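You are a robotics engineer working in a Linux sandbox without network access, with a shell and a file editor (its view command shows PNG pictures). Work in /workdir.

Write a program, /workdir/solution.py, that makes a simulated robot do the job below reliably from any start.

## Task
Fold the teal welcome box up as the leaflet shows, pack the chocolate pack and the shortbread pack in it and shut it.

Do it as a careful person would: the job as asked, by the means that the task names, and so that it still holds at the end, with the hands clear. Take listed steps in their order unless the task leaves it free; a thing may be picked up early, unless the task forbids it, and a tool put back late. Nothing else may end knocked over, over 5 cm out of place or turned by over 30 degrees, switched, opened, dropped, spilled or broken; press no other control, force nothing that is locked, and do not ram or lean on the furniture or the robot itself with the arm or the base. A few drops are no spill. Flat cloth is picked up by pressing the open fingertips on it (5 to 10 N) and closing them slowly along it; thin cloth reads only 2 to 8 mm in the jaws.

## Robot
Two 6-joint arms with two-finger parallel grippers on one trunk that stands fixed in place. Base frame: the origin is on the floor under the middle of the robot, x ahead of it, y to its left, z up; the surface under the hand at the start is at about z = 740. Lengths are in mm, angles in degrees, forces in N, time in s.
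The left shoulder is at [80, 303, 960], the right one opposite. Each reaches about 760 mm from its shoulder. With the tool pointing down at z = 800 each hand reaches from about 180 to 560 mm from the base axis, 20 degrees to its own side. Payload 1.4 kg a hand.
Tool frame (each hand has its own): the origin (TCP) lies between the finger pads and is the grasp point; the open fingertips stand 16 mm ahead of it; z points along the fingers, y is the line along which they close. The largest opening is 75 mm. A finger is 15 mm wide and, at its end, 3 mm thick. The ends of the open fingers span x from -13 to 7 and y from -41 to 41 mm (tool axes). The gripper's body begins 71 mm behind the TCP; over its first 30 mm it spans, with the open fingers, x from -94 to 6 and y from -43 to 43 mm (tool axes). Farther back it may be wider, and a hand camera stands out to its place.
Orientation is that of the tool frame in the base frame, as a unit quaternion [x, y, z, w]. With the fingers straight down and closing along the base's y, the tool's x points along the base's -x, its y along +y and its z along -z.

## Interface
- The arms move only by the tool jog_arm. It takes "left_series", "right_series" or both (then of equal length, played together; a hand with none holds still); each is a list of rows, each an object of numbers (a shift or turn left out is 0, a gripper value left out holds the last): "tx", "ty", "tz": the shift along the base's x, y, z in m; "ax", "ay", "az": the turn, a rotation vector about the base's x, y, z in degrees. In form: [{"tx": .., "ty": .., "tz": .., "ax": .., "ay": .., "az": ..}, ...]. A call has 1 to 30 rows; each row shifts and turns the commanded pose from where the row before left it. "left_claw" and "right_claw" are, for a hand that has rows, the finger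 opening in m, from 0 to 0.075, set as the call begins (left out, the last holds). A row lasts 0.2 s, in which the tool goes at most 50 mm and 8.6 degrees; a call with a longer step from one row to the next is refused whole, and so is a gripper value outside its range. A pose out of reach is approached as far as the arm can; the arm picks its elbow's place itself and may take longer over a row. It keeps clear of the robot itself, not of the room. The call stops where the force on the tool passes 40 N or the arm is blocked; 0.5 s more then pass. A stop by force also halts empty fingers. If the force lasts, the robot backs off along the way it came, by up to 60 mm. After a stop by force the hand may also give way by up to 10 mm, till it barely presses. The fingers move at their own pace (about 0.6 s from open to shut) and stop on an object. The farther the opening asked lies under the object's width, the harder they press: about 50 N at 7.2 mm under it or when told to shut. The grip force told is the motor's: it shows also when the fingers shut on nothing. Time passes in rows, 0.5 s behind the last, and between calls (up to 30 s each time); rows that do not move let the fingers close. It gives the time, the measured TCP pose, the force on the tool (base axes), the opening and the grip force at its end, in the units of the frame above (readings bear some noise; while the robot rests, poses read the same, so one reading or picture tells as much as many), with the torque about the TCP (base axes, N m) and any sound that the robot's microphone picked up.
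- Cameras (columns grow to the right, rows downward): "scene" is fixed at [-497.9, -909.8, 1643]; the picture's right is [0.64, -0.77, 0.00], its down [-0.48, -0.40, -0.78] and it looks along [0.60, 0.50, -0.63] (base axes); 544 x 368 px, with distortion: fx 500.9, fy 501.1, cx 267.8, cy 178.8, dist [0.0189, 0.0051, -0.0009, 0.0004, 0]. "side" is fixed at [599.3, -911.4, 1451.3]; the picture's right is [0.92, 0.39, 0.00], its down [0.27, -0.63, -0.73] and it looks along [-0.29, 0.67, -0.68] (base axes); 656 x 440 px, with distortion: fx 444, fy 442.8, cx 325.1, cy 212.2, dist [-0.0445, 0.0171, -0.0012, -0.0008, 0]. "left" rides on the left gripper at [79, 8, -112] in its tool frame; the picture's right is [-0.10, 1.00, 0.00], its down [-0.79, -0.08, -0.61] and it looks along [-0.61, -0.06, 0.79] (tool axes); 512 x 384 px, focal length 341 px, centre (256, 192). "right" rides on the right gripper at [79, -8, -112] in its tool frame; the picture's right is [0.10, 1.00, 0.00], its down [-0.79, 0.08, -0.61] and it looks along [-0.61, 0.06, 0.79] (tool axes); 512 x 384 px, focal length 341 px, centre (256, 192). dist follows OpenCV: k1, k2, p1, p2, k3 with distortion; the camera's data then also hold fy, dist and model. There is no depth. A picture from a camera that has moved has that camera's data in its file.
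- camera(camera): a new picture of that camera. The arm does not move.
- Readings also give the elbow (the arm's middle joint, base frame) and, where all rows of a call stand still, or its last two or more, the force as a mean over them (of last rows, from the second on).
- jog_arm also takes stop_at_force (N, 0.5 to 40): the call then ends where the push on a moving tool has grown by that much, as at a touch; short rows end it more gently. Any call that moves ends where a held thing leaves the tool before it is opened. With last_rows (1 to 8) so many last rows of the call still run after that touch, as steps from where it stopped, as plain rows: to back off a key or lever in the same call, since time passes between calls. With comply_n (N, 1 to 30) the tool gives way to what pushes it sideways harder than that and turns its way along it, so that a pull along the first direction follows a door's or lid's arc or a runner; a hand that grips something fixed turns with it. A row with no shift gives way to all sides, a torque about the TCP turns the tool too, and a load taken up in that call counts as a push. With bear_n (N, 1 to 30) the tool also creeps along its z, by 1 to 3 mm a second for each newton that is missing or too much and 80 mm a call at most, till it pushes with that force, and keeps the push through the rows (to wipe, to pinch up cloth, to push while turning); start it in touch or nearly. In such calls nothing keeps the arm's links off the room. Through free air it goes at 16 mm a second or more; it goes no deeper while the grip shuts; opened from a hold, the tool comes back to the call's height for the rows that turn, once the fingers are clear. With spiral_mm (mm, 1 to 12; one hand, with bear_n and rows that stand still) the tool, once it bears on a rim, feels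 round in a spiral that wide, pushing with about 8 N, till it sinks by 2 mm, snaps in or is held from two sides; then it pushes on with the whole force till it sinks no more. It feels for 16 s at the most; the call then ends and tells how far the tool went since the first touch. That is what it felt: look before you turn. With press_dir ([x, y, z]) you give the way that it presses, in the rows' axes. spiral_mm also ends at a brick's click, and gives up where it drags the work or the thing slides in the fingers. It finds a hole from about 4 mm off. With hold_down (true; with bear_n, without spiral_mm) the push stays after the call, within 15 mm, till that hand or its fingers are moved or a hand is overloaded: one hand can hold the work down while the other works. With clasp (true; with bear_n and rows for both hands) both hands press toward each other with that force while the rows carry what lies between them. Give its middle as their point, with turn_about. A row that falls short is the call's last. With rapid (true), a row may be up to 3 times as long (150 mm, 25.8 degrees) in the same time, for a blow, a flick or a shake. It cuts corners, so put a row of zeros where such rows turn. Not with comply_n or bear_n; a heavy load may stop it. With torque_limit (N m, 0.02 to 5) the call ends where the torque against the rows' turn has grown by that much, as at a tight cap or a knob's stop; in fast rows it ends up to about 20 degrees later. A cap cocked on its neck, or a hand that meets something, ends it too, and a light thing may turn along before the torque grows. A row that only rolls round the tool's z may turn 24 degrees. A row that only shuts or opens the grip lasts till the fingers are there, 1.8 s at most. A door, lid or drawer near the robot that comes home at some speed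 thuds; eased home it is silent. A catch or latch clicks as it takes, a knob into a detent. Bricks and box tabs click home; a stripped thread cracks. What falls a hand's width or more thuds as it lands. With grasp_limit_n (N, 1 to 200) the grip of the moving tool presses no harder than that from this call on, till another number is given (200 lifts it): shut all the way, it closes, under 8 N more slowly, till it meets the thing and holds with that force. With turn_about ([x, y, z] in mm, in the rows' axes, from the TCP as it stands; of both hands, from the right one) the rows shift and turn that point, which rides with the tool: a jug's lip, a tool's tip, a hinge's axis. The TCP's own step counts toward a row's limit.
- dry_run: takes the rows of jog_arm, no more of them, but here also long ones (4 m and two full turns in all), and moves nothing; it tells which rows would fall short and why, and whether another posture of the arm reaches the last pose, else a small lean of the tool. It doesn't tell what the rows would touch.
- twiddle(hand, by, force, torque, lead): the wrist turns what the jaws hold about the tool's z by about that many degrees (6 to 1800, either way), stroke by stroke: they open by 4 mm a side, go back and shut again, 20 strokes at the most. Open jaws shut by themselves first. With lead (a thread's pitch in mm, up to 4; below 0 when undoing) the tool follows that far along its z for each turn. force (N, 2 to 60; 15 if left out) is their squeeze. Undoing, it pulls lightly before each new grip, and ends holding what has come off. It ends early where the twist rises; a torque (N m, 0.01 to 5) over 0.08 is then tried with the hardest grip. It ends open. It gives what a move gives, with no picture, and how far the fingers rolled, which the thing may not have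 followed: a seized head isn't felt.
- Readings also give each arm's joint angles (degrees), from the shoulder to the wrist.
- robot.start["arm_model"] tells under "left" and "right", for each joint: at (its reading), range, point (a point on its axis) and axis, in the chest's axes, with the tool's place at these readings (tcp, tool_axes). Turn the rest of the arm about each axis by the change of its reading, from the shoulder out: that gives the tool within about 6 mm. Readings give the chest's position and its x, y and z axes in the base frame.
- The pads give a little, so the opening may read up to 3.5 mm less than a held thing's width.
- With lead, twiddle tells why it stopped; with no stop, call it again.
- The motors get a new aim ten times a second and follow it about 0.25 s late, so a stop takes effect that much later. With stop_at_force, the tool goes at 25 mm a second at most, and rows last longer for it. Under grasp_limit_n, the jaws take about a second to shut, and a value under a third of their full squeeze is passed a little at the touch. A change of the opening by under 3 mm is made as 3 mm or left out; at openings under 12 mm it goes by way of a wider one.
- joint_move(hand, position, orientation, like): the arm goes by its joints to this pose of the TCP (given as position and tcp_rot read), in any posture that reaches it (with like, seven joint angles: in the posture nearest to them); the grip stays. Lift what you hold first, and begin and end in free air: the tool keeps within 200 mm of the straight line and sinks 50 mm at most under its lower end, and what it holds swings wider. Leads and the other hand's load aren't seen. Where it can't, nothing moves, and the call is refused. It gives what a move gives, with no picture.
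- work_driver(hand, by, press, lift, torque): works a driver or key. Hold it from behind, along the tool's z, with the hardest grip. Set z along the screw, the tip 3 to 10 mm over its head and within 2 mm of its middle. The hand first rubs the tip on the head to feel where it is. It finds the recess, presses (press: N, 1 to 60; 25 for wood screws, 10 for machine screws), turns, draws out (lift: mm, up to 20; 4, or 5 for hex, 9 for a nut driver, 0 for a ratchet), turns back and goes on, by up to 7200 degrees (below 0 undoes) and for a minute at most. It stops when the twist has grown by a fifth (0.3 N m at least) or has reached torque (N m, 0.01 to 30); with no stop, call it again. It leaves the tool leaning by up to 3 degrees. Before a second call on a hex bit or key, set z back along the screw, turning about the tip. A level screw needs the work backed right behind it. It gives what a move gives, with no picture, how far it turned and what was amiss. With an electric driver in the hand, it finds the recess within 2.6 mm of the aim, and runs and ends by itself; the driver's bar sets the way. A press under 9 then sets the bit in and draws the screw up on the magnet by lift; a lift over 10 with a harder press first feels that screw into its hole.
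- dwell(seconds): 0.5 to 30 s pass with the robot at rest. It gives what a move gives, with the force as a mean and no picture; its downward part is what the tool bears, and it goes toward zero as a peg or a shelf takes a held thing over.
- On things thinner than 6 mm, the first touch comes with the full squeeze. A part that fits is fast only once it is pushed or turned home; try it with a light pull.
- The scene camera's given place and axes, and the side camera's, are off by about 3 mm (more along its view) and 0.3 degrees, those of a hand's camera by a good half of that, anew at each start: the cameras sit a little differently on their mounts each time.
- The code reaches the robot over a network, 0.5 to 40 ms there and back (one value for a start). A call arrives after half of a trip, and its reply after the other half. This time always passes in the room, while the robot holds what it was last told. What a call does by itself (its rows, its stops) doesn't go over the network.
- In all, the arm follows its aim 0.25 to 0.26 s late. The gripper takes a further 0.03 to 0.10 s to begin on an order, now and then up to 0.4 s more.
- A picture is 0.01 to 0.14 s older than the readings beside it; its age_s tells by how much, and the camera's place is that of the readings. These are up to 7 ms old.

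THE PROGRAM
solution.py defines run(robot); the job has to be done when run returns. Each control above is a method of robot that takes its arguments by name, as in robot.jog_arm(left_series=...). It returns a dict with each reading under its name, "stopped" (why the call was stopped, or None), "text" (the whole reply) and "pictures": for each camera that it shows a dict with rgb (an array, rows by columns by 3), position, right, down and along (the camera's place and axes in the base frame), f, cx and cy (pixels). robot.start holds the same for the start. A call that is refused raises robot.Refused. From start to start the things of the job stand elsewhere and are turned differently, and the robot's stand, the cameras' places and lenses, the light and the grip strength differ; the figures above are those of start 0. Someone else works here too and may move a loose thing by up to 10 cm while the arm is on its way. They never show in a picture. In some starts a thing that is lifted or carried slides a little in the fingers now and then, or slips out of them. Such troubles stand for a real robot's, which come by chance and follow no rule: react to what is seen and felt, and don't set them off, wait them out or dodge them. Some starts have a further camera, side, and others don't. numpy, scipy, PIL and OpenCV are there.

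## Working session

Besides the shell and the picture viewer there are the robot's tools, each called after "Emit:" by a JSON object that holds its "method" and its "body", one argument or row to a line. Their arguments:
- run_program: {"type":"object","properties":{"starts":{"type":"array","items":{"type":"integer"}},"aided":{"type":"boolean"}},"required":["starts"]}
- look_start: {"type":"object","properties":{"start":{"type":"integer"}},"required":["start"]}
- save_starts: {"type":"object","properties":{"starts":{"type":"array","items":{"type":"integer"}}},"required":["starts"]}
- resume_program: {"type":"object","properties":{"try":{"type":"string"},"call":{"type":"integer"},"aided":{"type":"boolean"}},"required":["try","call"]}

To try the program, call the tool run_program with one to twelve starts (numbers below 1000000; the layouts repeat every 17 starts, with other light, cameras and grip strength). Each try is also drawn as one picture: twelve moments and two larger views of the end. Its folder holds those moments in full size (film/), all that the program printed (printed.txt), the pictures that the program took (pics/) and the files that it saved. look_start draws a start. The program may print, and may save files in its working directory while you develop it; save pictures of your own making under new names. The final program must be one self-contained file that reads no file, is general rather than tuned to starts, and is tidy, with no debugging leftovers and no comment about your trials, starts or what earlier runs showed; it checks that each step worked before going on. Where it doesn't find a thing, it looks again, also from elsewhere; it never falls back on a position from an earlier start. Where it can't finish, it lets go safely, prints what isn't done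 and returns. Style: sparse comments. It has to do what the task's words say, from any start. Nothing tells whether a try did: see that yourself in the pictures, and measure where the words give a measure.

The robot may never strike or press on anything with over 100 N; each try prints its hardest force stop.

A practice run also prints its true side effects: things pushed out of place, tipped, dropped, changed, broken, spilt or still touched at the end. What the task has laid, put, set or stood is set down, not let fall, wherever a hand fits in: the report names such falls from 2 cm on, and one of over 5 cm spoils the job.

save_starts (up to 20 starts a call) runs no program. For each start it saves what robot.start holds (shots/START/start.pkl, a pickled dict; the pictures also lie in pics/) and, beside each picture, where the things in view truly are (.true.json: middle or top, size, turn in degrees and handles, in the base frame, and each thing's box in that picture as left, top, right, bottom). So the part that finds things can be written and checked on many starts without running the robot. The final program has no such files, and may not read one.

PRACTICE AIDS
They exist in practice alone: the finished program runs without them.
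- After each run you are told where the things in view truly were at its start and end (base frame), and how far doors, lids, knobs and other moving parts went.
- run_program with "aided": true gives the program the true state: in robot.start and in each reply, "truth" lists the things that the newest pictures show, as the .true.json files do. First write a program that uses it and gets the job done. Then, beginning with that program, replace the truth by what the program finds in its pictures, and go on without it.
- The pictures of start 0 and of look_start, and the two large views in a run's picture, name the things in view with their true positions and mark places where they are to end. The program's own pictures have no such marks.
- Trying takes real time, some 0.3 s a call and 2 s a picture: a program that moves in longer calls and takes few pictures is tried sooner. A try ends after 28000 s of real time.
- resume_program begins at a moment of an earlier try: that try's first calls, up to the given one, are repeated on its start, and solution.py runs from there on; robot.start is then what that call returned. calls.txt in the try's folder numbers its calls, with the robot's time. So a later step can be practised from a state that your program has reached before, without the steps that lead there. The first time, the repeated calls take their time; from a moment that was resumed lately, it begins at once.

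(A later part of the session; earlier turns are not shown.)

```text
truly, at the end (base frame, mm): teal welcome box middle [402.0, -5.0, 741.0], turned -171.0 degrees; chocolate pack middle [437.0, -3.0, 752.0], turned 99.0 degrees; teal welcome box inside top [402.0, -6.0, 743.0], turned -171.0 degrees; shortbread pack middle [363.0, -14.0, 753.0], turned 99.0 degrees; teal welcome box wall top middle [390.0, 73.0, 791.0], turned to 88.8 degrees (shut 90.0, open 0.0); teal welcome box right back ear middle [350.0, -91.0, 766.0], turned to 90.4 degrees (shut 90.0, open 0.0); teal welcome box front wall middle [390.0, 76.0, 766.0], turned to 89.4 degrees (shut 90.0, open 0.0); teal welcome box right front ear middle [328.0, 64.0, 766.0], turned to 89.6 degrees (shut 90.0, open 0.0); teal welcome box inner wall middle [391.0, 69.0, 767.0], turned to 90.3 degrees (shut 90.0, open 0.0); teal welcome box lid flap middle [391.0, 65.0, 764.0], turned to 85.7 degrees (shut 90.0, open 0.0); teal welcome box left front ear middle [452.0, 82.0, 766.0], turned to 89.6 degrees (shut 90.0, open 0.0); teal welcome box back wall middle [414.0, -86.0, 766.0], turned to 88.2 degrees (shut 90.0, open 0.0); teal welcome box left back ear middle [477.0, -73.0, 766.0], turned to 89.5 degrees (shut 90.0, open 0.0); teal welcome box right lid wing middle [316.0, -22.0, 768.0], turned to 88.3 degrees (shut 90.0, open 0.0)
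truly, parts that move: teal welcome box right side turns from 90 (shut) to 0 (open) degrees: 0 at the start, 0 to 127 on the way, 89.6 at the end; teal welcome box right front ear turns from 90 (shut) to 0 (open) degrees: -0 at the start, -0 to 141.9 on the way, 89.6 at the end; teal welcome box right back ear turns from 90 (shut) to 0 (open) degrees: 0 at the start, -0.8 to 141.9 on the way, 90.4 at the end; teal welcome box front wall turns from 90 (shut) to 0 (open) degrees: -0 at the start, -1.6 to 91.7 on the way, 89.4 at the end; teal welcome box wall top turns from 90 (shut) to 0 (open) degrees: -0 at the start, -0.2 to 92.4 on the way, 88.8 at the end; teal welcome box back wall turns from 90 (shut) to 0 (open) degrees: -0 at the start, -1.4 to 90.5 on the way, 88.2 at the end; teal welcome box inner wall turns from 90 (shut) to 0 (open) degrees: 0 at the start, -0.6 to 124 on the way, 90.3 at the end; teal welcome box right lid wing turns from 90 (shut) to 0 (open) degrees: 0 at the start, 0 to 150.5 on the way, 88.3 at the end
carry the shortbread pack
carry the chocolate pack
bend the side-
bend the side-
bend the side-
bend the side-
bend the side-
bend the side-
take hold of the side-
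move the box
bend the side+
bend the side+
bend the side+
take hold of the side+
move the box
turn the front ear+
turn the front ear+
turn the front ear-
turn the back ear+
turn the back ear-
bend the top
bend the top
bend the top
bend the top
raise the front
move the box
roll the inner wall in
move the box
roll the tray over
take hold of the flap
press the inner wall down
move the box
turn the wing+
move the box
turn the wing-
lay the lid down
move the box
bend the wing-
bend the wing+
move the box
take hold of the flap
press the inner wall down
carry the chocolate pack
carry the shortbread pack
trouble: stopped in row 4 (left hand): the held thing left the tool
carry the shortbread pack
move the box
shut the lid
The box is folded, packed and shut.

start 6813: the program ran to its end; ended at 2128 s after 1081 calls; force stops 2, the hardest at 40 N; side effects: none; picture: runs/102_start6813/film.png
truly, at the start (base frame, mm): teal welcome box middle [413.0, -302.0, 741.0], turned 167.0 degrees; chocolate pack middle [485.0, 5.0, 749.0], turned 21.0 degrees; teal welcome box inside top [412.0, -303.0, 743.0], turned 167.0 degrees; shortbread pack middle [347.0, 136.0, 750.0], turned -162.0 degrees; teal welcome box right side middle [300.0, -275.0, 741.0], turned to 0.0 degrees (shut 90.0, open 0.0); teal welcome box right back ear middle [276.0, -378.0, 741.0], turned to 0.0 degrees (shut 90.0, open 0.0); teal welcome box back wall middle [388.0, -405.0, 741.0], turned to -0.0 degrees (shut 90.0, open 0.0); teal welcome box right front ear middle [324.0, -170.0, 741.0], turned to -0.0 degrees (shut 90.0, open 0.0); teal welcome box front wall middle [437.0, -198.0, 741.0], turned to -0.0 degrees (shut 90.0, open 0.0); teal welcome box wall top middle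 [443.0, -171.0, 741.0], turned to -0.0 degrees (shut 90.0, open 0.0); teal welcome box right lid wing middle [261.0, -482.0, 741.0], turned to 0.0 degrees (shut 90.0, open 0.0); teal welcome box left side middle [526.0, -328.0, 741.0], turned to 0.0 degrees (shut 90.0, open 0.0); teal welcome box lid middle [365.0, -503.0, 741.0], turned to 0.0 degrees (shut 90.0, open 0.0); teal welcome box inner wall middle [450.0, -144.0, 741.0], turned to 0.0 degrees (shut 90.0, open 0.0); teal welcome box left back ear middle [501.0, -431.0, 741.0], turned to 0.0 degrees (shut 90.0, open 0.0); teal welcome box left front ear middle [550.0, -224.0, 741.0], turned to -0.0 degrees (shut 90.0, open 0.0)
truly, at the end (base frame, mm): teal welcome box middle [394.0, 5.0, 741.0], turned -171.0 degrees; chocolate pack middle [427.0, 7.0, 752.0], turned -82.0 degrees; teal welcome box inside top [394.0, 4.0, 743.0], turned -171.0 degrees; shortbread pack middle [357.0, -4.0, 753.0], turned 98.0 degrees; teal welcome box wall top middle [382.0, 83.0, 791.0], turned to 88.9 degrees (shut 90.0, open 0.0); teal welcome box right back ear middle [343.0, -82.0, 766.0], turned to 89.5 degrees (shut 90.0, open 0.0); teal welcome box front wall middle [381.0, 86.0, 766.0], turned to 89.5 degrees (shut 90.0, open 0.0); teal welcome box right front ear middle [320.0, 73.0, 766.0], turned to 89.6 degrees (shut 90.0, open 0.0); teal welcome box inner wall middle [382.0, 79.0, 767.0], turned to 91.5 degrees (shut 90.0, open 0.0); teal welcome box lid flap middle [383.0, 75.0, 764.0], turned to 83.3 degrees (shut 90.0, open 0.0); teal welcome box left front ear middle [444.0, 92.0, 766.0], turned to 89.6 degrees (shut 90.0, open 0.0); teal welcome box back wall middle [407.0, -76.0, 766.0], turned to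 87.6 degrees (shut 90.0, open 0.0); teal welcome box left back ear middle [470.0, -62.0, 766.0], turned to 89.4 degrees (shut 90.0, open 0.0); teal welcome box right lid wing middle [308.0, -13.0, 768.0], turned to 88.6 degrees (shut 90.0, open 0.0); teal welcome box right side middle [304.0, -9.0, 766.0], turned to 89.7 degrees (shut 90.0, open 0.0)
truly, parts that move: teal welcome box right side turns from 90 (shut) to 0 (open) degrees: 0 at the start, 0 to 127.3 on the way, 89.7 at the end; teal welcome box right back ear turns from 90 (shut) to 0 (open) degrees: 0 at the start, -1.2 to 141.5 on the way, 89.5 at the end; teal welcome box back wall turns from 90 (shut) to 0 (open) degrees: -0 at the start, -2.6 to 90.5 on the way, 87.6 at the end; teal welcome box right front ear turns from 90 (shut) to 0 (open) degrees: -0 at the start, -0.4 to 140.3 on the way, 89.6 at the end; teal welcome box front wall turns from 90 (shut) to 0 (open) degrees: -0 at the start, -1.2 to 94.4 on the way, 89.5 at the end; teal welcome box wall top turns from 90 (shut) to 0 (open) degrees: -0 at the start, -0.2 to 90.6 on the way, 88.9 at the end; teal welcome box right lid wing turns from 90 (shut) to 0 (open) degrees: 0 at the start, 0 to 150.8 on the way, 88.6 at the end; teal welcome box left side turns from 90 (shut) to 0 (open) degrees: 0 at the start, 0 to 137.8 on the way, 89.7 at the end
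carry the shortbread pack
trouble: stopped in row 1 (left hand): the held thing left the tool
carry the shortbread pack
carry the chocolate pack
bend the side-
bend the side-
bend the side-
take hold of the side-
move the box
bend the side+
trouble: stopped in row 1 (right hand): the force on the tool passed its limit at 40 N (the readings are from after the stop)
bend the side+
take hold of the side+
move the box
turn the front ear+
turn the front ear+
turn the front ear-
turn the back ear+
turn the back ear-
bend the top
bend the top
bend the top
raise the front
move the box
roll the inner wall in
trouble: stopped in row 2 (left hand): the force on the tool passed its limit at 40 N (the readings are from after the stop)
roll the inner wall in
move the box
roll the tray over
take hold of the flap
press the inner wall down
move the box
turn the wing+
move the box
turn the wing-
lay the lid down
move the box
bend the wing-
bend the wing+
bend the wing+
move the box
take hold of the flap
press the inner wall down
carry the chocolate pack
carry the shortbread pack
move the box
shut the lid
The box is folded, packed and shut.

start 6816: the program ran to its end; ended at 1984 s after 950 calls; force stops 1, the hardest at 40 N; side effects: none; picture: runs/102_start6816/film.png
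truly, at the start (base frame, mm): teal welcome box middle [403.0, -239.0, 741.0], turned -162.0 degrees; chocolate pack middle [327.0, -1.0, 749.0], turned -12.0 degrees; teal welcome box inside top [403.0, -240.0, 743.0], turned -162.0 degrees; shortbread pack middle [451.0, 173.0, 750.0], turned 132.0 degrees; teal welcome box right side middle [292.0, -275.0, 741.0], turned to 0.0 degrees (shut 90.0, open 0.0); teal welcome box inner wall middle [353.0, -85.0, 741.0], turned to 0.0 degrees (shut 90.0, open 0.0); teal welcome box right front ear middle [259.0, -172.0, 741.0], turned to -0.0 degrees (shut 90.0, open 0.0); teal welcome box front wall middle [370.0, -137.0, 741.0], turned to -0.0 degrees (shut 90.0, open 0.0); teal welcome box wall top middle [361.0, -111.0, 741.0], turned to -0.0 degrees (shut 90.0, open 0.0); teal welcome box right back ear middle [325.0, -375.0, 741.0], turned to 0.0 degrees (shut 90.0, open 0.0); teal welcome box back wall middle [436.0, -340.0, 741.0], turned to -0.0 degrees (shut 90.0, open 0.0); teal welcome box left side middle [513.0, -203.0, 741.0], turned to 0.0 degrees (shut 90.0, open 0.0); teal welcome box left front ear middle [480.0, -100.0, 741.0], turned to -0.0 degrees (shut 90.0, open 0.0); teal welcome box left back ear middle [546.0, -303.0, 741.0], turned to 0.0 degrees (shut 90.0, open 0.0); teal welcome box right lid wing middle [367.0, -471.0, 741.0], turned to 0.0 degrees (shut 90.0, open 0.0); teal welcome box lid middle [467.0, -436.0, 741.0], turned to 0.0 degrees (shut 90.0, open 0.0)
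truly, at the end (base frame, mm): teal welcome box middle [401.0, 9.0, 741.0], turned -170.0 degrees; chocolate pack middle [437.0, 11.0, 752.0], turned -80.0 degrees; teal welcome box inside top [401.0, 7.0, 743.0], turned -170.0 degrees; shortbread pack middle [364.0, -4.0, 753.0], turned 100.0 degrees; teal welcome box wall top middle [388.0, 86.0, 791.0], turned to 88.5 degrees (shut 90.0, open 0.0); teal welcome box front wall middle [388.0, 89.0, 766.0], turned to 89.5 degrees (shut 90.0, open 0.0); teal welcome box right front ear middle [327.0, 76.0, 766.0], turned to 89.6 degrees (shut 90.0, open 0.0); teal welcome box right back ear middle [351.0, -79.0, 766.0], turned to 89.4 degrees (shut 90.0, open 0.0); teal welcome box inner wall middle [389.0, 83.0, 767.0], turned to 91.4 degrees (shut 90.0, open 0.0); teal welcome box lid flap middle [389.0, 78.0, 764.0], turned to 84.4 degrees (shut 90.0, open 0.0); teal welcome box left front ear middle [450.0, 96.0, 766.0], turned to 89.6 degrees (shut 90.0, open 0.0); teal welcome box back wall middle [415.0, -73.0, 766.0], turned to 87.8 degrees (shut 90.0, open 0.0); teal welcome box left back ear middle [477.0, -58.0, 766.0], turned to 89.4 degrees (shut 90.0, open 0.0); teal welcome box right lid wing middle [315.0, -10.0, 769.0], turned to 87.9 degrees (shut 90.0, open 0.0)
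truly, parts that move: teal welcome box right side turns from 90 (shut) to 0 (open) degrees: 0 at the start, 0 to 127.4 on the way, 89.6 at the end; teal welcome box inner wall turns from 90 (shut) to 0 (open) degrees: 0 at the start, -1.3 to 124.8 on the way, 91.4 at the end; teal welcome box right front ear turns from 90 (shut) to 0 (open) degrees: -0 at the start, -0.3 to 141.4 on the way, 89.6 at the end; teal welcome box front wall turns from 90 (shut) to 0 (open) degrees: -0 at the start, -0.6 to 91.9 on the way, 89.5 at the end; teal welcome box wall top turns from 90 (shut) to 0 (open) degrees: -0 at the start, -0.2 to 92.7 on the way, 88.5 at the end; teal welcome box right back ear turns from 90 (shut) to 0 (open) degrees: 0 at the start, -1.1 to 141.5 on the way, 89.4 at the end; teal welcome box back wall turns from 90 (shut) to 0 (open) degrees: -0 at the start, -2.8 to 90.5 on the way, 87.8 at the end; teal welcome box left side turns from 90 (shut) to 0 (open) degrees: 0 at the start, -0.1 to 138.7 on the way, 89.6 at the end
carry the shortbread pack
carry the chocolate pack
bend the side-
bend the side-
trouble: stopped in row 1 (right hand): the force on the tool passed its limit at 40 N (the readings are from after the stop)
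take hold of the side-
move the box
bend the side+
bend the side+
take hold of the side+
move the box
turn the front ear+
turn the front ear+
turn the front ear-
turn the back ear+
turn the back ear-
bend the top
bend the top
bend the top
raise the front
move the box
roll the inner wall in
move the box
roll the tray over
take hold of the flap
press the inner wall down
move the box
turn the wing+
move the box
turn the wing-
lay the lid down
move the box
bend the wing-
bend the wing+
take hold of the flap
press the inner wall down
move the box
carry the chocolate pack
carry the shortbread pack
move the box
shut the lid
The box is folded, packed and shut.

start 8503: the program ran to its end; ended at 2157 s after 1059 calls; force stops 0; side effects: none; picture: runs/102_start8503/film.png
truly, at the start (base frame, mm): teal welcome box middle [265.0, -176.0, 741.0], turned 147.0 degrees; chocolate pack middle [357.0, 145.0, 749.0], turned 165.0 degrees; teal welcome box inside top [264.0, -177.0, 743.0], turned 147.0 degrees; shortbread pack middle [207.0, 174.0, 750.0], turned 28.0 degrees; teal welcome box front wall middle [322.0, -86.0, 741.0], turned to -0.0 degrees (shut 90.0, open 0.0); teal welcome box wall top middle [337.0, -63.0, 741.0], turned to -0.0 degrees (shut 90.0, open 0.0); teal welcome box inner wall middle [352.0, -40.0, 741.0], turned to -0.0 degrees (shut 90.0, open 0.0); teal welcome box left front ear middle [420.0, -148.0, 741.0], turned to -0.0 degrees (shut 90.0, open 0.0); teal welcome box left side middle [363.0, -238.0, 741.0], turned to 0.0 degrees (shut 90.0, open 0.0); teal welcome box right front ear middle [225.0, -23.0, 741.0], turned to -0.0 degrees (shut 90.0, open 0.0); teal welcome box right side middle [167.0, -113.0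, 741.0], turned to 0.0 degrees (shut 90.0, open 0.0); teal welcome box back wall middle [207.0, -266.0, 741.0], turned to -0.0 degrees (shut 90.0, open 0.0); teal welcome box left back ear middle [305.0, -327.0, 741.0], turned to 0.0 degrees (shut 90.0, open 0.0); teal welcome box lid middle [153.0, -351.0, 741.0], turned to -0.0 degrees (shut 90.0, open 0.0); leaflet middle [622.0, -258.0, 873.0], turned -88.0 degrees; teal welcome box left lid wing middle [241.0, -410.0, 741.0], turned to 0.0 degrees (shut 90.0, open 0.0)
truly, at the end (base frame, mm): teal welcome box middle [398.0, -3.0, 741.0], turned -171.0 degrees; chocolate pack middle [434.0, -3.0, 752.0], turned 99.0 degrees; teal welcome box inside top [398.0, -5.0, 743.0], turned -171.0 degrees; shortbread pack middle [360.0, -11.0, 753.0], turned -81.0 degrees; teal welcome box wall top middle [386.0, 74.0, 791.0], turned to 89.3 degrees (shut 90.0, open 0.0); teal welcome box right back ear middle [346.0, -91.0, 766.0], turned to 89.4 degrees (shut 90.0, open 0.0); teal welcome box front wall middle [385.0, 77.0, 766.0], turned to 89.4 degrees (shut 90.0, open 0.0); leaflet middle [622.0, -258.0, 873.0], turned -88.0 degrees; teal welcome box right front ear middle [324.0, 65.0, 766.0], turned to 89.6 degrees (shut 90.0, open 0.0); teal welcome box inner wall middle [386.0, 71.0, 766.0], turned to 90.2 degrees (shut 90.0, open 0.0); teal welcome box lid flap middle [387.0, 66.0, 764.0], turned to 84.4 degrees (shut 90.0, open 0.0); teal welcome box left front ear middle [447.0, 84.0, 766.0], turned to 89.6 degrees (shut 90.0, open 0.0); teal welcome box back wall middle [410.0, -85.0, 766.0], turned to 87.6 degrees (shut 90.0, open 0.0); teal welcome box left back ear middle [473.0, -71.0, 766.0], turned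 to 89.4 degrees (shut 90.0, open 0.0); teal welcome box right side middle [307.0, -17.0, 766.0], turned to 89.7 degrees (shut 90.0, open 0.0)
truly, parts that move: teal welcome box front wall turns from 90 (shut) to 0 (open) degrees: -0 at the start, -1.8 to 91.2 on the way, 89.4 at the end; teal welcome box wall top turns from 90 (shut) to 0 (open) degrees: -0 at the start, -0.2 to 90.1 on the way, 89.3 at the end; teal welcome box inner wall turns from 90 (shut) to 0 (open) degrees: -0 at the start, -0.4 to 124.6 on the way, 90.2 at the end; teal welcome box left front ear turns from 90 (shut) to 0 (open) degrees: -0 at the start, -2.7 to 132.3 on the way, 89.6 at the end; teal welcome box left side turns from 90 (shut) to 0 (open) degrees: 0 at the start, 0 to 135.8 on the way, 89.7 at the end; teal welcome box right front ear turns from 90 (shut) to 0 (open) degrees: -0 at the start, -0.6 to 141.5 on the way, 89.6 at the end; teal welcome box right side turns from 90 (shut) to 0 (open) degrees: 0 at the start, 0 to 128.4 on the way, 89.7 at the end; teal welcome box back wall turns from 90 (shut) to 0 (open) degrees: -0 at the start, -1.8 to 90.5 on the way, 87.6 at the end
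carry the shortbread pack
carry the chocolate pack
bend the side-
bend the side-
take hold of the side-
move the box
bend the side-
bend the side+
bend the side+
take hold of the side+
move the box
turn the front ear+
turn the front ear+
turn the front ear-
turn the back ear+
turn the back ear-
bend the top
bend the top
bend the top
bend the top
bend the top
raise the front
move the box
roll the inner wall in
roll the tray over
move the box
take hold of the flap
press the inner wall down
move the box
turn the wing+
move the box
turn the wing-
lay the lid down
move the box
bend the wing-
bend the wing-
bend the wing+
move the box
take hold of the flap
press the inner wall down
carry the chocolate pack
carry the shortbread pack
move the box
shut the lid
The box is folded, packed and shut.

start 8500: the program ran to its end; ended at 2290 s after 1184 calls; force stops 0; side effects: none; picture: runs/102_start8500/film.png
truly, at the start (base frame, mm): teal welcome box middle [335.0, -311.0, 741.0], turned 161.0 degrees; chocolate pack middle [460.0, -28.0, 749.0], turned -41.0 degrees; teal welcome box inside top [334.0, -313.0, 743.0], turned 161.0 degrees; shortbread pack middle [263.0, 21.0, 750.0], turned -44.0 degrees; teal welcome box right side middle [225.0, -272.0, 741.0], turned to 0.0 degrees (shut 90.0, open 0.0); teal welcome box right front ear middle [261.0, -171.0, 741.0], turned to -0.0 degrees (shut 90.0, open 0.0); teal welcome box front wall middle [370.0, -211.0, 741.0], turned to -0.0 degrees (shut 90.0, open 0.0); teal welcome box right back ear middle [190.0, -372.0, 741.0], turned to 0.0 degrees (shut 90.0, open 0.0); teal welcome box back wall middle [300.0, -411.0, 741.0], turned to -0.0 degrees (shut 90.0, open 0.0); teal welcome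 box wall top middle [380.0, -185.0, 741.0], turned to -0.0 degrees (shut 90.0, open 0.0); teal welcome box inner wall middle [389.0, -159.0, 741.0], turned to 0.0 degrees (shut 90.0, open 0.0); teal welcome box left side middle [445.0, -350.0, 741.0], turned to 0.0 degrees (shut 90.0, open 0.0); teal welcome box left front ear middle [480.0, -248.0, 741.0], turned to -0.0 degrees (shut 90.0, open 0.0); teal welcome box left back ear middle [409.0, -449.0, 741.0], turned to 0.0 degrees (shut 90.0, open 0.0); teal welcome box right lid wing middle [165.0, -474.0, 741.0], turned to 0.0 degrees (shut 90.0, open 0.0); teal welcome box lid middle [266.0, -507.0, 741.0], turned to 0.0 degrees (shut 90.0, open 0.0)
truly, at the end (base frame, mm): teal welcome box middle [402.0, 12.0, 741.0], turned -171.0 degrees; chocolate pack middle [435.0, 12.0, 752.0], turned -82.0 degrees; teal welcome box inside top [402.0, 10.0, 743.0], turned -171.0 degrees; shortbread pack middle [368.0, 2.0, 753.0], turned -81.0 degrees; teal welcome box wall top middle [390.0, 89.0, 791.0], turned to 88.7 degrees (shut 90.0, open 0.0); leaflet middle [643.0, -350.0, 873.0], turned -108.0 degrees; teal welcome box right front ear middle [328.0, 80.0, 766.0], turned to 89.6 degrees (shut 90.0, open 0.0); teal welcome box front wall middle [390.0, 92.0, 766.0], turned to 89.4 degrees (shut 90.0, open 0.0); teal welcome box right back ear middle [350.0, -76.0, 766.0], turned to 89.6 degrees (shut 90.0, open 0.0); teal welcome box inner wall middle [391.0, 85.0, 767.0], turned to 90.6 degrees (shut 90.0, open 0.0); teal welcome box lid flap middle [391.0, 81.0, 764.0], turned to 84.7 degrees (shut 90.0, open 0.0); teal welcome box left front ear middle [452.0, 98.0, 766.0], turned to 89.6 degrees (shut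 90.0, open 0.0); teal welcome box back wall middle [414.0, -70.0, 766.0], turned to 87.6 degrees (shut 90.0, open 0.0); teal welcome box left back ear middle [477.0, -56.0, 766.0], turned to 89.6 degrees (shut 90.0, open 0.0); teal welcome box right lid wing middle [317.0, -6.0, 768.0], turned to 90.6 degrees (shut 90.0, open 0.0)
truly, parts that move: teal welcome box right side turns from 90 (shut) to 0 (open) degrees: 0 at the start, 0 to 126.8 on the way, 89.7 at the end; teal welcome box right front ear turns from 90 (shut) to 0 (open) degrees: -0 at the start, -0 to 141.7 on the way, 89.6 at the end; teal welcome box front wall turns from 90 (shut) to 0 (open) degrees: -0 at the start, -0.3 to 93.8 on the way, 89.4 at the end; teal welcome box right back ear turns from 90 (shut) to 0 (open) degrees: 0 at the start, -0.5 to 141.2 on the way, 89.6 at the end; teal welcome box back wall turns from 90 (shut) to 0 (open) degrees: -0 at the start, -1.5 to 90.5 on the way, 87.6 at the end; teal welcome box wall top turns from 90 (shut) to 0 (open) degrees: -0 at the start, -0.2 to 91.1 on the way, 88.7 at the end; teal welcome box inner wall turns from 90 (shut) to 0 (open) degrees: 0 at the start, -1.4 to 126.8 on the way, 90.6 at the end; teal welcome box left side turns from 90 (shut) to 0 (open) degrees: 0 at the start, -0.1 to 139 on the way, 89.7 at the end
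carry the shortbread pack
carry the chocolate pack
bend the side-
bend the side-
bend the side-
bend the side-
bend the side-
bend the side-
bend the side-
take hold of the side-
move the box
bend the side+
bend the side+
bend the side+
take hold of the side+
move the box
turn the front ear+
turn the front ear+
turn the front ear-
turn the back ear+
turn the back ear-
bend the top
bend the top
raise the front
move the box
roll the inner wall in
move the box
roll the tray over
take hold of the flap
press the inner wall down
move the box
turn the wing+
move the box
turn the wing-
lay the lid down
move the box
bend the wing-
bend the wing+
bend the wing+
move the box
take hold of the flap
press the inner wall down
move the box
carry the chocolate pack
carry the shortbread pack
move the box
shut the lid
The box is folded, packed and shut.

start 8501: the program ran to its end; ended at 2933 s after 1526 calls; force stops 0; side effects: none; picture: runs/102_start8501/film.png
truly, at the start (base frame, mm): teal welcome box middle [432.0, -22.0, 741.0], turned -169.0 degrees; chocolate pack middle [491.0, 357.0, 749.0], turned 123.0 degrees; teal welcome box inside top [432.0, -24.0, 743.0], turned -169.0 degrees; shortbread pack middle [310.0, 301.0, 750.0], turned -127.0 degrees; teal welcome box right lid wing middle [369.0, -250.0, 741.0], turned to 0.0 degrees (shut 90.0, open 0.0); teal welcome box lid flap middle [492.0, -320.0, 741.0], turned to 0.0 degrees (shut 90.0, open 0.0); teal welcome box lid middle [473.0, -226.0, 741.0], turned to 0.0 degrees (shut 90.0, open 0.0); teal welcome box right back ear middle [339.0, -149.0, 741.0], turned to 0.0 degrees (shut 90.0, open 0.0); teal welcome box inner wall middle [400.0, 136.0, 741.0], turned to 0.0 degrees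 (shut 90.0, open 0.0); teal welcome box wall top middle [405.0, 109.0, 741.0], turned to -0.0 degrees (shut 90.0, open 0.0); teal welcome box back wall middle [453.0, -127.0, 741.0], turned to -0.0 degrees (shut 90.0, open 0.0); teal welcome box front wall middle [411.0, 82.0, 741.0], turned to -0.0 degrees (shut 90.0, open 0.0); teal welcome box right front ear middle [297.0, 60.0, 741.0], turned to -0.0 degrees (shut 90.0, open 0.0); teal welcome box left lid wing middle [577.0, -208.0, 741.0], turned to 0.0 degrees (shut 90.0, open 0.0); teal welcome box right side middle [318.0, -45.0, 741.0], turned to 0.0 degrees (shut 90.0, open 0.0); teal welcome box left front ear middle [524.0, 106.0, 741.0], turned to -0.0 degrees (shut 90.0, open 0.0)
truly, at the end (base frame, mm): teal welcome box middle [401.0, 12.0, 741.0], turned -179.0 degrees; chocolate pack middle [491.0, 357.0, 749.0], turned 123.0 degrees; teal welcome box inside top [401.0, 10.0, 743.0], turned -179.0 degrees; shortbread pack middle [310.0, 301.0, 750.0], turned -127.0 degrees; teal welcome box lid flap middle [406.0, -280.0, 769.0], turned to 61.8 degrees (shut 90.0, open 0.0); teal welcome box right lid wing middle [314.0, -199.0, 766.0], turned to 79.7 degrees (shut 90.0, open 0.0); teal welcome box lid middle [405.0, -195.0, 748.0], turned to -1.1 degrees (shut 90.0, open 0.0); teal welcome box left lid wing middle [493.0, -196.0, 767.0], turned to 85.0 degrees (shut 90.0, open 0.0); teal welcome box wall top middle [400.0, 90.0, 791.0], turned to 76.8 degrees (shut 90.0, open 0.0); teal welcome box front wall middle [400.0, 93.0, 766.0], turned to 89.6 degrees (shut 90.0, open 0.0); teal welcome box inner wall middle [400.0, 86.0, 768.0], turned to 102.1 degrees (shut 90.0, open 0.0); teal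 welcome box right back ear middle [338.0, -71.0, 766.0], turned to 82.9 degrees (shut 90.0, open 0.0); teal welcome box back wall middle [403.0, -95.0, 743.0], turned to 3.5 degrees (shut 90.0, open 0.0); teal welcome box left front ear middle [463.0, 91.0, 767.0], turned to 89.6 degrees (shut 90.0, open 0.0); teal welcome box left back ear middle [467.0, -69.0, 767.0], turned to 83.2 degrees (shut 90.0, open 0.0); teal welcome box right side middle [310.0, 10.0, 766.0], turned to 90.3 degrees (shut 90.0, open 0.0)
truly, parts that move: teal welcome box right lid wing turns from 90 (shut) to 0 (open) degrees: 0 at the start, 0 to 137 on the way, 79.7 at the end; teal welcome box lid flap turns from 90 (shut) to 0 (open) degrees: 0 at the start, -0.3 to 107.6 on the way, 61.8 at the end; teal welcome box lid turns from 90 (shut) to 0 (open) degrees: 0 at the start, -10.9 to 5.4 on the way, -1.1 at the end; teal welcome box right back ear turns from 90 (shut) to 0 (open) degrees: 0 at the start, -0.1 to 141.4 on the way, 82.9 at the end; teal welcome box inner wall turns from 90 (shut) to 0 (open) degrees: 0 at the start, -1.1 to 130.3 on the way, 102.1 at the end; teal welcome box wall top turns from 90 (shut) to 0 (open) degrees: -0 at the start, -0.2 to 88.7 on the way, 76.8 at the end; teal welcome box back wall turns from 90 (shut) to 0 (open) degrees: -0 at the start, -6 to 88.9 on the way, 3.5 at the end; teal welcome box front wall turns from 90 (shut) to 0 (open) degrees: -0 at the start, -2.1 to 94.4 on the way, 89.6 at the end
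bend the side-
bend the side-
bend the side-
bend the side-
take hold of the side-
bend the side+
bend the side+
bend the side+
take hold of the side+
move the box
turn the front ear+
turn the front ear+
turn the front ear-
turn the front ear-
turn the back ear+
move the box
turn the back ear-
move the box
bend the top
bend the top
raise the front
move the box
roll the inner wall in
move the box
roll the tray over
move the box
take hold of the flap
press the inner wall down
move the box
turn the wing+
move the box
move the box
turn the wing-
lay the lid down
move the box
bend the wing-
trouble: stopped in row 1 (right hand): the arm was blocked (hand on something outside)
move the box
bend the wing-
trouble: stopped in row 1 (right hand): the arm was blocked (hand on something outside)
move the box
bend the wing-
trouble: stopped in row 1 (right hand): the arm was blocked (hand on something outside)
move the box
bend the wing-
trouble: stopped in row 1 (right hand): the arm was blocked (hand on something outside)
move the box
bend the wing-
trouble: stopped in row 1 (right hand): the arm was blocked
move the box
bend the wing-
trouble: stopped in row 1 (right hand): the arm was blocked (hand on something outside)
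move the box
bend the wing-
trouble: stopped in row 1 (right hand): the arm was blocked (hand on something outside)
move the box
bend the wing-
trouble: stopped in row 1 (right hand): the arm was blocked (hand on something outside)
move the box
bend the wing-
trouble: stopped in row 1 (right hand): the arm was blocked
move the box
bend the wing-
trouble: stopped in row 1 (right hand): the arm was blocked (hand on something outside)
move the box
bend the wing-
trouble: stopped in row 1 (right hand): the arm was blocked
move the box
bend the wing-
trouble: stopped in row 1 (right hand): the arm was blocked (hand on something outside)
move the box
bend the wing-
trouble: stopped in row 1 (right hand): the arm was blocked (hand on something outside)
move the box
bend the wing-
trouble: stopped in row 1 (right hand): the arm was blocked (hand on something outside)
move the box
bend the wing+
bend the wing+
trouble: stopped in row 1 (right hand): the held thing left the tool
Not done: folding the box, packing the chocolate pack, packing the shortbread pack, shutting the box (stopped in row 1 (right hand): the held thing left the tool).

start 8508: the program ran to its end; ended at 2690 s after 1367 calls; force stops 3, the hardest at 40 N; side effects: none; picture: runs/102_start8508/film.png
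truly, at the start (base frame, mm): teal welcome box middle [451.0, -62.0, 741.0], turned -155.0 degrees; chocolate pack middle [506.0, 180.0, 749.0], turned 103.0 degrees; teal welcome box inside top [452.0, -63.0, 743.0], turned -155.0 degrees; shortbread pack middle [342.0, 206.0, 750.0], turned -107.0 degrees; teal welcome box right side middle [346.0, -110.0, 741.0], turned to 0.0 degrees (shut 90.0, open 0.0); teal welcome box right front ear middle [300.0, -13.0, 741.0], turned to -0.0 degrees (shut 90.0, open 0.0); teal welcome box right back ear middle [390.0, -206.0, 741.0], turned to 0.0 degrees (shut 90.0, open 0.0); teal welcome box front wall middle [406.0, 35.0, 741.0], turned to -0.0 degrees (shut 90.0, open 0.0); teal welcome box wall top middle [394.0, 60.0, 741.0], turned to -0.0 degrees (shut 90.0, open 0.0); teal welcome box back wall middle [496.0, -158.0, 741.0], turned to -0.0 degrees (shut 90.0, open 0.0); teal welcome box inner wall middle [383.0, 85.0, 741.0], turned to 0.0 degrees (shut 90.0, open 0.0); teal welcome box right lid wing middle [443.0, -297.0, 741.0], turned to 0.0 degrees (shut 90.0, open 0.0); teal welcome box left side middle [556.0, -13.0, 741.0], turned to 0.0 degrees (shut 90.0, open 0.0); teal welcome box lid middle [538.0, -250.0, 741.0], turned to 0.0 degrees (shut 90.0, open 0.0); teal welcome box left front ear middle [511.0, 85.0, 741.0], turned to -0.0 degrees (shut 90.0, open 0.0); teal welcome box left back ear middle [601.0, -109.0, 741.0], turned to 0.0 degrees (shut 90.0, open 0.0)
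truly, at the end (base frame, mm): teal welcome box middle [390.0, 8.0, 741.0], turned -171.0 degrees; chocolate pack middle [427.0, 9.0, 752.0], turned 100.0 degrees; teal welcome box inside top [391.0, 6.0, 743.0], turned -171.0 degrees; shortbread pack middle [355.0, 0.0, 753.0], turned 99.0 degrees; teal welcome box wall top middle [378.0, 85.0, 791.0], turned to 87.5 degrees (shut 90.0, open 0.0); teal welcome box front wall middle [377.0, 88.0, 766.0], turned to 89.4 degrees (shut 90.0, open 0.0); teal welcome box right front ear middle [316.0, 75.0, 766.0], turned to 89.6 degrees (shut 90.0, open 0.0); teal welcome box inner wall middle [378.0, 81.0, 767.0], turned to 91.7 degrees (shut 90.0, open 0.0); teal welcome box right back ear middle [340.0, -80.0, 766.0], turned to 89.5 degrees (shut 90.0, open 0.0); teal welcome box lid flap middle [379.0, 77.0, 764.0], turned to 85.0 degrees (shut 90.0, open 0.0); teal welcome box left front ear middle [439.0, 95.0, 766.0], turned to 89.6 degrees (shut 90.0, open 0.0); teal welcome box back wall middle [404.0, -74.0, 766.0], turned to 87.6 degrees (shut 90.0, open 0.0); teal welcome box left back ear middle [466.0, -59.0, 766.0], turned to 89.5 degrees (shut 90.0, open 0.0); teal welcome box right lid wing middle [305.0, -11.0, 768.0], turned to 88.3 degrees (shut 90.0, open 0.0)
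truly, parts that move: teal welcome box right side turns from 90 (shut) to 0 (open) degrees: 0 at the start, 0 to 126.9 on the way, 89.6 at the end; teal welcome box right front ear turns from 90 (shut) to 0 (open) degrees: -0 at the start, -1 to 141.5 on the way, 89.6 at the end; teal welcome box right back ear turns from 90 (shut) to 0 (open) degrees: 0 at the start, -1.1 to 141.5 on the way, 89.5 at the end; teal welcome box front wall turns from 90 (shut) to 0 (open) degrees: -0 at the start, -1.9 to 95.5 on the way, 89.4 at the end; teal welcome box wall top turns from 90 (shut) to 0 (open) degrees: -0 at the start, -15 to 89.2 on the way, 87.5 at the end; teal welcome box back wall turns from 90 (shut) to 0 (open) degrees: -0 at the start, -1.8 to 90.5 on the way, 87.6 at the end; teal welcome box inner wall turns from 90 (shut) to 0 (open) degrees: 0 at the start, -0.9 to 128 on the way, 91.7 at the end; teal welcome box right lid wing turns from 90 (shut) to 0 (open) degrees: 0 at the start, 0 to 151 on the way, 88.3 at the end
carry the shortbread pack
carry the chocolate pack
bend the side-
bend the side-
bend the side-
bend the side-
take hold of the side-
bend the side+
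bend the side+
trouble: stopped in row 2 (right hand): the force on the tool passed its limit at 40 N (the readings are from after the stop)
bend the side+
bend the side+
take hold of the side+
move the box
turn the front ear+
move the box
turn the front ear-
move the box
move the box
turn the front ear-
move the box
turn the back ear+
move the box
turn the back ear-
move the box
bend the top
bend the top
bend the top
raise the front
move the box
roll the inner wall in
trouble: stopped in row 2 (left hand): the force on the tool passed its limit at 40 N (the readings are from after the stop)
roll the inner wall in
trouble: stopped in row 2 (right hand): the force on the tool passed its limit at 40 N (the readings are from after the stop)
trouble in withdrawing: stopped (left hand): the held thing left the tool
move the box
roll the inner wall in
move the box
roll the tray over
take hold of the flap
move the box
press the inner wall down
move the box
turn the wing+
move the box
turn the wing-
lay the lid down
move the box
bend the wing-
bend the wing+
move the box
take hold of the flap
move the box
press the inner wall down
move the box
carry the chocolate pack
carry the shortbread pack
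move the box
shut the lid
The box is folded, packed and shut.

start 8510: the program ran to its end; ended at 2075 s after 995 calls; force stops 0; side effects: none; picture: runs/102_start8510/film.png
truly, at the start (base frame, mm): teal welcome box middle [354.0, -43.0, 741.0], turned 177.0 degrees; chocolate pack middle [478.0, 314.0, 749.0], turned 81.0 degrees; teal welcome box inside top [354.0, -45.0, 743.0], turned 177.0 degrees; shortbread pack middle [265.0, 203.0, 750.0], turned 0.0 degrees; teal welcome box right side middle [238.0, -37.0, 741.0], turned to 0.0 degrees (shut 90.0, open 0.0); teal welcome box right back ear middle [232.0, -142.0, 741.0], turned to 0.0 degrees (shut 90.0, open 0.0); teal welcome box right front ear middle [244.0, 70.0, 741.0], turned to -0.0 degrees (shut 90.0, open 0.0); teal welcome box back wall middle [348.0, -149.0, 741.0], turned to -0.0 degrees (shut 90.0, open 0.0); teal welcome box front wall middle [360.0, 63.0, 741.0], turned to -0.0 degrees (shut 90.0, open 0.0); teal welcome box inner wall middle [363.0, 118.0, 741.0], turned to 0.0 degrees (shut 90.0, open 0.0); teal welcome box wall top middle [362.0, 91.0, 741.0], turned to -0.0 degrees (shut 90.0, open 0.0); teal welcome box left side middle [470.0, -50.0, 741.0], turned to 0.0 degrees (shut 90.0, open 0.0); teal welcome box right lid wing middle [237.0, -247.0, 741.0], turned to 0.0 degrees (shut 90.0, open 0.0); teal welcome box lid middle [343.0, -250.0, 741.0], turned to 0.0 degrees (shut 90.0, open 0.0); teal welcome box left back ear middle [464.0, -155.0, 741.0], turned to 0.0 degrees (shut 90.0, open 0.0); teal welcome box left front ear middle [476.0, 58.0, 741.0], turned to -0.0 degrees (shut 90.0, open 0.0)
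truly, at the end (base frame, mm): teal welcome box middle [405.0, 15.0, 741.0], turned -172.0 degrees; chocolate pack middle [445.0, 21.0, 752.0], turned 99.0 degrees; teal welcome box inside top [406.0, 13.0, 743.0], turned -172.0 degrees; shortbread pack middle [368.0, 9.0, 753.0], turned -82.0 degrees; teal welcome box wall top middle [394.0, 93.0, 791.0], turned to 87.8 degrees (shut 90.0, open 0.0); teal welcome box right front ear middle [332.0, 83.0, 766.0], turned to 89.6 degrees (shut 90.0, open 0.0); teal welcome box front wall middle [393.0, 96.0, 766.0], turned to 89.4 degrees (shut 90.0, open 0.0); teal welcome box inner wall middle [394.0, 89.0, 767.0], turned to 91.5 degrees (shut 90.0, open 0.0); teal welcome box right back ear middle [353.0, -72.0, 766.0], turned to 89.6 degrees (shut 90.0, open 0.0); teal welcome box lid flap middle [395.0, 84.0, 764.0], turned to 84.7 degrees (shut 90.0, open 0.0); teal welcome box left front ear middle [456.0, 102.0, 766.0], turned to 89.6 degrees (shut 90.0, open 0.0); teal welcome box back wall middle [417.0, -67.0, 766.0], turned to 87.6 degrees (shut 90.0, open 0.0); teal welcome box left back ear middle [480.0, -53.0, 766.0], turned to 89.4 degrees (shut 90.0, open 0.0)
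truly, parts that move: teal welcome box right side turns from 90 (shut) to 0 (open) degrees: 0 at the start, 0 to 127.2 on the way, 89.7 at the end; teal welcome box right back ear turns from 90 (shut) to 0 (open) degrees: 0 at the start, -1.1 to 141.2 on the way, 89.6 at the end; teal welcome box right front ear turns from 90 (shut) to 0 (open) degrees: -0 at the start, -1.5 to 141.1 on the way, 89.6 at the end; teal welcome box back wall turns from 90 (shut) to 0 (open) degrees: -0 at the start, -1.8 to 90.5 on the way, 87.6 at the end; teal welcome box front wall turns from 90 (shut) to 0 (open) degrees: -0 at the start, -2.4 to 94.3 on the way, 89.4 at the end; teal welcome box inner wall turns from 90 (shut) to 0 (open) degrees: 0 at the start, 0 to 129.6 on the way, 91.5 at the end; teal welcome box wall top turns from 90 (shut) to 0 (open) degrees: -0 at the start, -0.2 to 92 on the way, 87.8 at the end; teal welcome box left side turns from 90 (shut) to 0 (open) degrees: 0 at the start, 0 to 138.9 on the way, 89.7 at the end
carry the shortbread pack
bend the side-
bend the side-
bend the side-
bend the side-
take hold of the side-
move the box
bend the side+
bend the side+
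take hold of the side+
move the box
turn the front ear+
turn the front ear-
turn the back ear+
move the box
turn the back ear-
bend the top
bend the top
bend the top
raise the front
move the box
roll the inner wall in
move the box
roll the tray over
take hold of the flap
press the inner wall down
move the box
turn the wing+
move the box
turn the wing-
lay the lid down
move the box
bend the wing-
bend the wing+
move the box
take hold of the flap
press the inner wall down
carry the chocolate pack
carry the shortbread pack
move the box
shut the lid
The box is folded, packed and shut.

start 8511: the program ran to its end; ended at 2167 s after 1101 calls; force stops 1, the hardest at 40 N; side effects: none; picture: runs/102_start8511/film.png
truly, at the start (base frame, mm): teal welcome box middle [455.0, -233.0, 741.0], turned 174.0 degrees; chocolate pack middle [594.0, 50.0, 749.0], turned -170.0 degrees; teal welcome box inside top [455.0, -235.0, 743.0], turned 174.0 degrees; shortbread pack middle [377.0, 97.0, 750.0], turned 34.0 degrees; teal welcome box right side middle [339.0, -221.0, 741.0], turned to 0.0 degrees (shut 90.0, open 0.0); teal welcome box right back ear middle [328.0, -326.0, 741.0], turned to 0.0 degrees (shut 90.0, open 0.0); teal welcome box right front ear middle [351.0, -114.0, 741.0], turned to -0.0 degrees (shut 90.0, open 0.0); teal welcome box back wall middle [443.0, -339.0, 741.0], turned to -0.0 degrees (shut 90.0, open 0.0); teal welcome box right lid wing middle [327.0, -431.0, 741.0], turned to 0.0 degrees (shut 90.0, open 0.0); teal welcome box front wall middle [466.0, -128.0, 741.0], turned to -0.0 degrees (shut 90.0, open 0.0); teal welcome box lid middle [432.0, -439.0, 741.0], turned to 0.0 degrees (shut 90.0, open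 0.0); teal welcome box wall top middle [469.0, -100.0, 741.0], turned to -0.0 degrees (shut 90.0, open 0.0); teal welcome box inner wall middle [472.0, -73.0, 741.0], turned to 0.0 degrees (shut 90.0, open 0.0); teal welcome box left side middle [570.0, -246.0, 741.0], turned to 0.0 degrees (shut 90.0, open 0.0); teal welcome box left back ear middle [559.0, -351.0, 741.0], turned to 0.0 degrees (shut 90.0, open 0.0); teal welcome box left front ear middle [582.0, -139.0, 741.0], turned to -0.0 degrees (shut 90.0, open 0.0)
truly, at the end (base frame, mm): teal welcome box middle [396.0, 9.0, 741.0], turned -171.0 degrees; chocolate pack middle [431.0, 10.0, 752.0], turned 98.0 degrees; teal welcome box inside top [396.0, 8.0, 743.0], turned -171.0 degrees; shortbread pack middle [359.0, 1.0, 753.0], turned -81.0 degrees; teal welcome box wall top middle [384.0, 87.0, 791.0], turned to 87.5 degrees (shut 90.0, open 0.0); teal welcome box front wall middle [384.0, 90.0, 766.0], turned to 89.4 degrees (shut 90.0, open 0.0); teal welcome box right front ear middle [322.0, 77.0, 766.0], turned to 89.6 degrees (shut 90.0, open 0.0); teal welcome box right back ear middle [345.0, -78.0, 766.0], turned to 89.4 degrees (shut 90.0, open 0.0); teal welcome box inner wall middle [385.0, 83.0, 767.0], turned to 91.6 degrees (shut 90.0, open 0.0); teal welcome box lid flap middle [385.0, 79.0, 765.0], turned to 85.3 degrees (shut 90.0, open 0.0); teal welcome box left front ear middle [446.0, 96.0, 766.0], turned to 89.6 degrees (shut 90.0, open 0.0); teal welcome box back wall middle [409.0, -72.0, 766.0], turned to 87.5 degrees (shut 90.0, open 0.0); teal welcome box left back ear middle [471.0, -58.0, 766.0], turned to 89.4 degrees (shut 90.0, open 0.0); teal welcome box right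 lid wing middle [310.0, -8.0, 769.0], turned to 88.4 degrees (shut 90.0, open 0.0)
truly, parts that move: teal welcome box right side turns from 90 (shut) to 0 (open) degrees: 0 at the start, 0 to 134.1 on the way, 89.6 at the end; teal welcome box right back ear turns from 90 (shut) to 0 (open) degrees: 0 at the start, -0.7 to 141.6 on the way, 89.4 at the end; teal welcome box right front ear turns from 90 (shut) to 0 (open) degrees: -0 at the start, -0 to 141 on the way, 89.6 at the end; teal welcome box back wall turns from 90 (shut) to 0 (open) degrees: -0 at the start, -1.3 to 90.5 on the way, 87.5 at the end; teal welcome box right lid wing turns from 90 (shut) to 0 (open) degrees: 0 at the start, 0 to 149.5 on the way, 88.4 at the end; teal welcome box front wall turns from 90 (shut) to 0 (open) degrees: -0 at the start, -0.2 to 90.9 on the way, 89.4 at the end; teal welcome box lid turns from 90 (shut) to 0 (open) degrees: 0 at the start, -9.7 to 94.7 on the way, 94.4 at the end; teal welcome box wall top turns from 90 (shut) to 0 (open) degrees: -0 at the start, -0.2 to 89.3 on the way, 87.5 at the end
carry the shortbread pack
carry the chocolate pack
bend the side-
bend the side-
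bend the side-
bend the side-
bend the side-
take hold of the side-
move the box
bend the side+
bend the side+
trouble: stopped in row 1 (right hand): the force on the tool passed its limit at 40 N (the readings are from after the stop)
bend the side+
take hold of the side+
bend the side+
move the box
turn the front ear+
turn the front ear+
turn the front ear-
turn the back ear+
turn the back ear-
bend the top
bend the top
bend the top
raise the front
move the box
roll the inner wall in
move the box
roll the tray over
take hold of the flap
press the inner wall down
move the box
turn the wing+
move the box
turn the wing-
lay the lid down
move the box
bend the wing-
bend the wing+
bend the wing+
move the box
take hold of the flap
press the inner wall down
carry the chocolate pack
carry the shortbread pack
move the box
shut the lid
The box is folded, packed and shut.

start 8515: the program ran to its end; ended at 2232 s after 1118 calls; force stops 1, the hardest at 40 N; side effects: none; picture: runs/102_start8515/film.png
truly, at the start (base frame, mm): teal welcome box middle [398.0, -181.0, 741.0], turned -164.0 degrees; chocolate pack middle [500.0, 55.0, 749.0], turned -134.0 degrees; teal welcome box inside top [399.0, -182.0, 743.0], turned -164.0 degrees; shortbread pack middle [298.0, 82.0, 750.0], turned -49.0 degrees; teal welcome box right side middle [287.0, -212.0, 741.0], turned to 0.0 degrees (shut 90.0, open 0.0); teal welcome box right back ear middle [315.0, -314.0, 741.0], turned to 0.0 degrees (shut 90.0, open 0.0); teal welcome box back wall middle [427.0, -283.0, 741.0], turned to -0.0 degrees (shut 90.0, open 0.0); teal welcome box right front ear middle [258.0, -108.0, 741.0], turned to -0.0 degrees (shut 90.0, open 0.0); teal welcome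 box front wall middle [370.0, -78.0, 741.0], turned to -0.0 degrees (shut 90.0, open 0.0); teal welcome box wall top middle [363.0, -51.0, 741.0], turned to -0.0 degrees (shut 90.0, open 0.0); teal welcome box inner wall middle [355.0, -25.0, 741.0], turned to 0.0 degrees (shut 90.0, open 0.0); teal welcome box left side middle [510.0, -150.0, 741.0], turned to 0.0 degrees (shut 90.0, open 0.0); teal welcome box right lid wing middle [353.0, -412.0, 741.0], turned to 0.0 degrees (shut 90.0, open 0.0); teal welcome box lid middle [454.0, -380.0, 741.0], turned to 0.0 degrees (shut 90.0, open 0.0); teal welcome box left back ear middle [539.0, -251.0, 741.0], turned to 0.0 degrees (shut 90.0, open 0.0); teal welcome box left front ear middle [481.0, -46.0, 741.0], turned to -0.0 degrees (shut 90.0, open 0.0)
truly, at the end (base frame, mm): teal welcome box middle [391.0, 17.0, 741.0], turned -170.0 degrees; chocolate pack middle [426.0, 18.0, 752.0], turned -80.0 degrees; teal welcome box inside top [391.0, 15.0, 743.0], turned -170.0 degrees; shortbread pack middle [354.0, 7.0, 753.0], turned -80.0 degrees; teal welcome box wall top middle [378.0, 94.0, 791.0], turned to 87.3 degrees (shut 90.0, open 0.0); teal welcome box front wall middle [377.0, 97.0, 766.0], turned to 89.4 degrees (shut 90.0, open 0.0); teal welcome box right front ear middle [316.0, 84.0, 766.0], turned to 89.6 degrees (shut 90.0, open 0.0); teal welcome box right back ear middle [340.0, -70.0, 766.0], turned to 92.4 degrees (shut 90.0, open 0.0); teal welcome box inner wall middle [378.0, 90.0, 767.0], turned to 91.8 degrees (shut 90.0, open 0.0); teal welcome box lid flap middle [379.0, 87.0, 764.0], turned to 87.4 degrees (shut 90.0, open 0.0); teal welcome box left front ear middle [439.0, 104.0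, 766.0], turned to 89.6 degrees (shut 90.0, open 0.0); teal welcome box back wall middle [405.0, -64.0, 766.0], turned to 89.8 degrees (shut 90.0, open 0.0); teal welcome box left back ear middle [467.0, -49.0, 766.0], turned to 92.4 degrees (shut 90.0, open 0.0); teal welcome box right lid wing middle [305.0, -1.0, 768.0], turned to 87.9 degrees (shut 90.0, open 0.0)
truly, parts that move: teal welcome box right side turns from 90 (shut) to 0 (open) degrees: 0 at the start, 0 to 135.8 on the way, 89.6 at the end; teal welcome box right back ear turns from 90 (shut) to 0 (open) degrees: 0 at the start, -2.8 to 142.5 on the way, 92.4 at the end; teal welcome box back wall turns from 90 (shut) to 0 (open) degrees: -0 at the start, -1.8 to 90.5 on the way, 89.8 at the end; teal welcome box right front ear turns from 90 (shut) to 0 (open) degrees: -0 at the start, -2.8 to 141.7 on the way, 89.6 at the end; teal welcome box front wall turns from 90 (shut) to 0 (open) degrees: -0 at the start, -0.2 to 94.1 on the way, 89.4 at the end; teal welcome box wall top turns from 90 (shut) to 0 (open) degrees: -0 at the start, -0.2 to 88.9 on the way, 87.3 at the end; teal welcome box inner wall turns from 90 (shut) to 0 (open) degrees: 0 at the start, 0 to 127.4 on the way, 91.8 at the end; teal welcome box left side turns from 90 (shut) to 0 (open) degrees: 0 at the start, 0 to 129.4 on the way, 89.6 at the end
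carry the shortbread pack
carry the chocolate pack
trouble: stopped in row 3 (right hand): the force on the tool passed its limit at 40 N (the readings are from after the stop)
bend the side-
bend the side-
bend the side-
bend the side-
bend the side-
bend the side-
take hold of the side-
bend the side+
bend the side+
take hold of the side+
bend the side+
move the box
turn the front ear+
turn the front ear+
turn the front ear-
turn the back ear+
move the box
turn the back ear-
move the box
bend the top
raise the front
move the box
roll the inner wall in
move the box
roll the tray over
take hold of the flap
press the inner wall down
move the box
turn the wing+
move the box
turn the wing-
lay the lid down
move the box
bend the wing-
bend the wing-
bend the wing+
move the box
take hold of the flap
press the inner wall down
carry the chocolate pack
carry the shortbread pack
move the box
shut the lid
The box is folded, packed and shut.
```

```bash
cd /workdir/runs/102_start8501; grep -n -i -E "blocked|left the tool" calls.txt | head -30; head -5 calls.txt | cut -c1-300; ls film | head -30
```

```text
1 1.9 s jog_arm
2 3.9 s jog_arm
3 3.9 s camera
4 8.2 s jog_arm
5 8.2 s camera
00_0s.png
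01_81s.png
02_135s.png
03_273s.png
04_525s.png
05_726s.png
06_1004s.png
07_1242s.png
08_1694s.png
09_2316s.png
10_2570s.png
11_2933s.png
```

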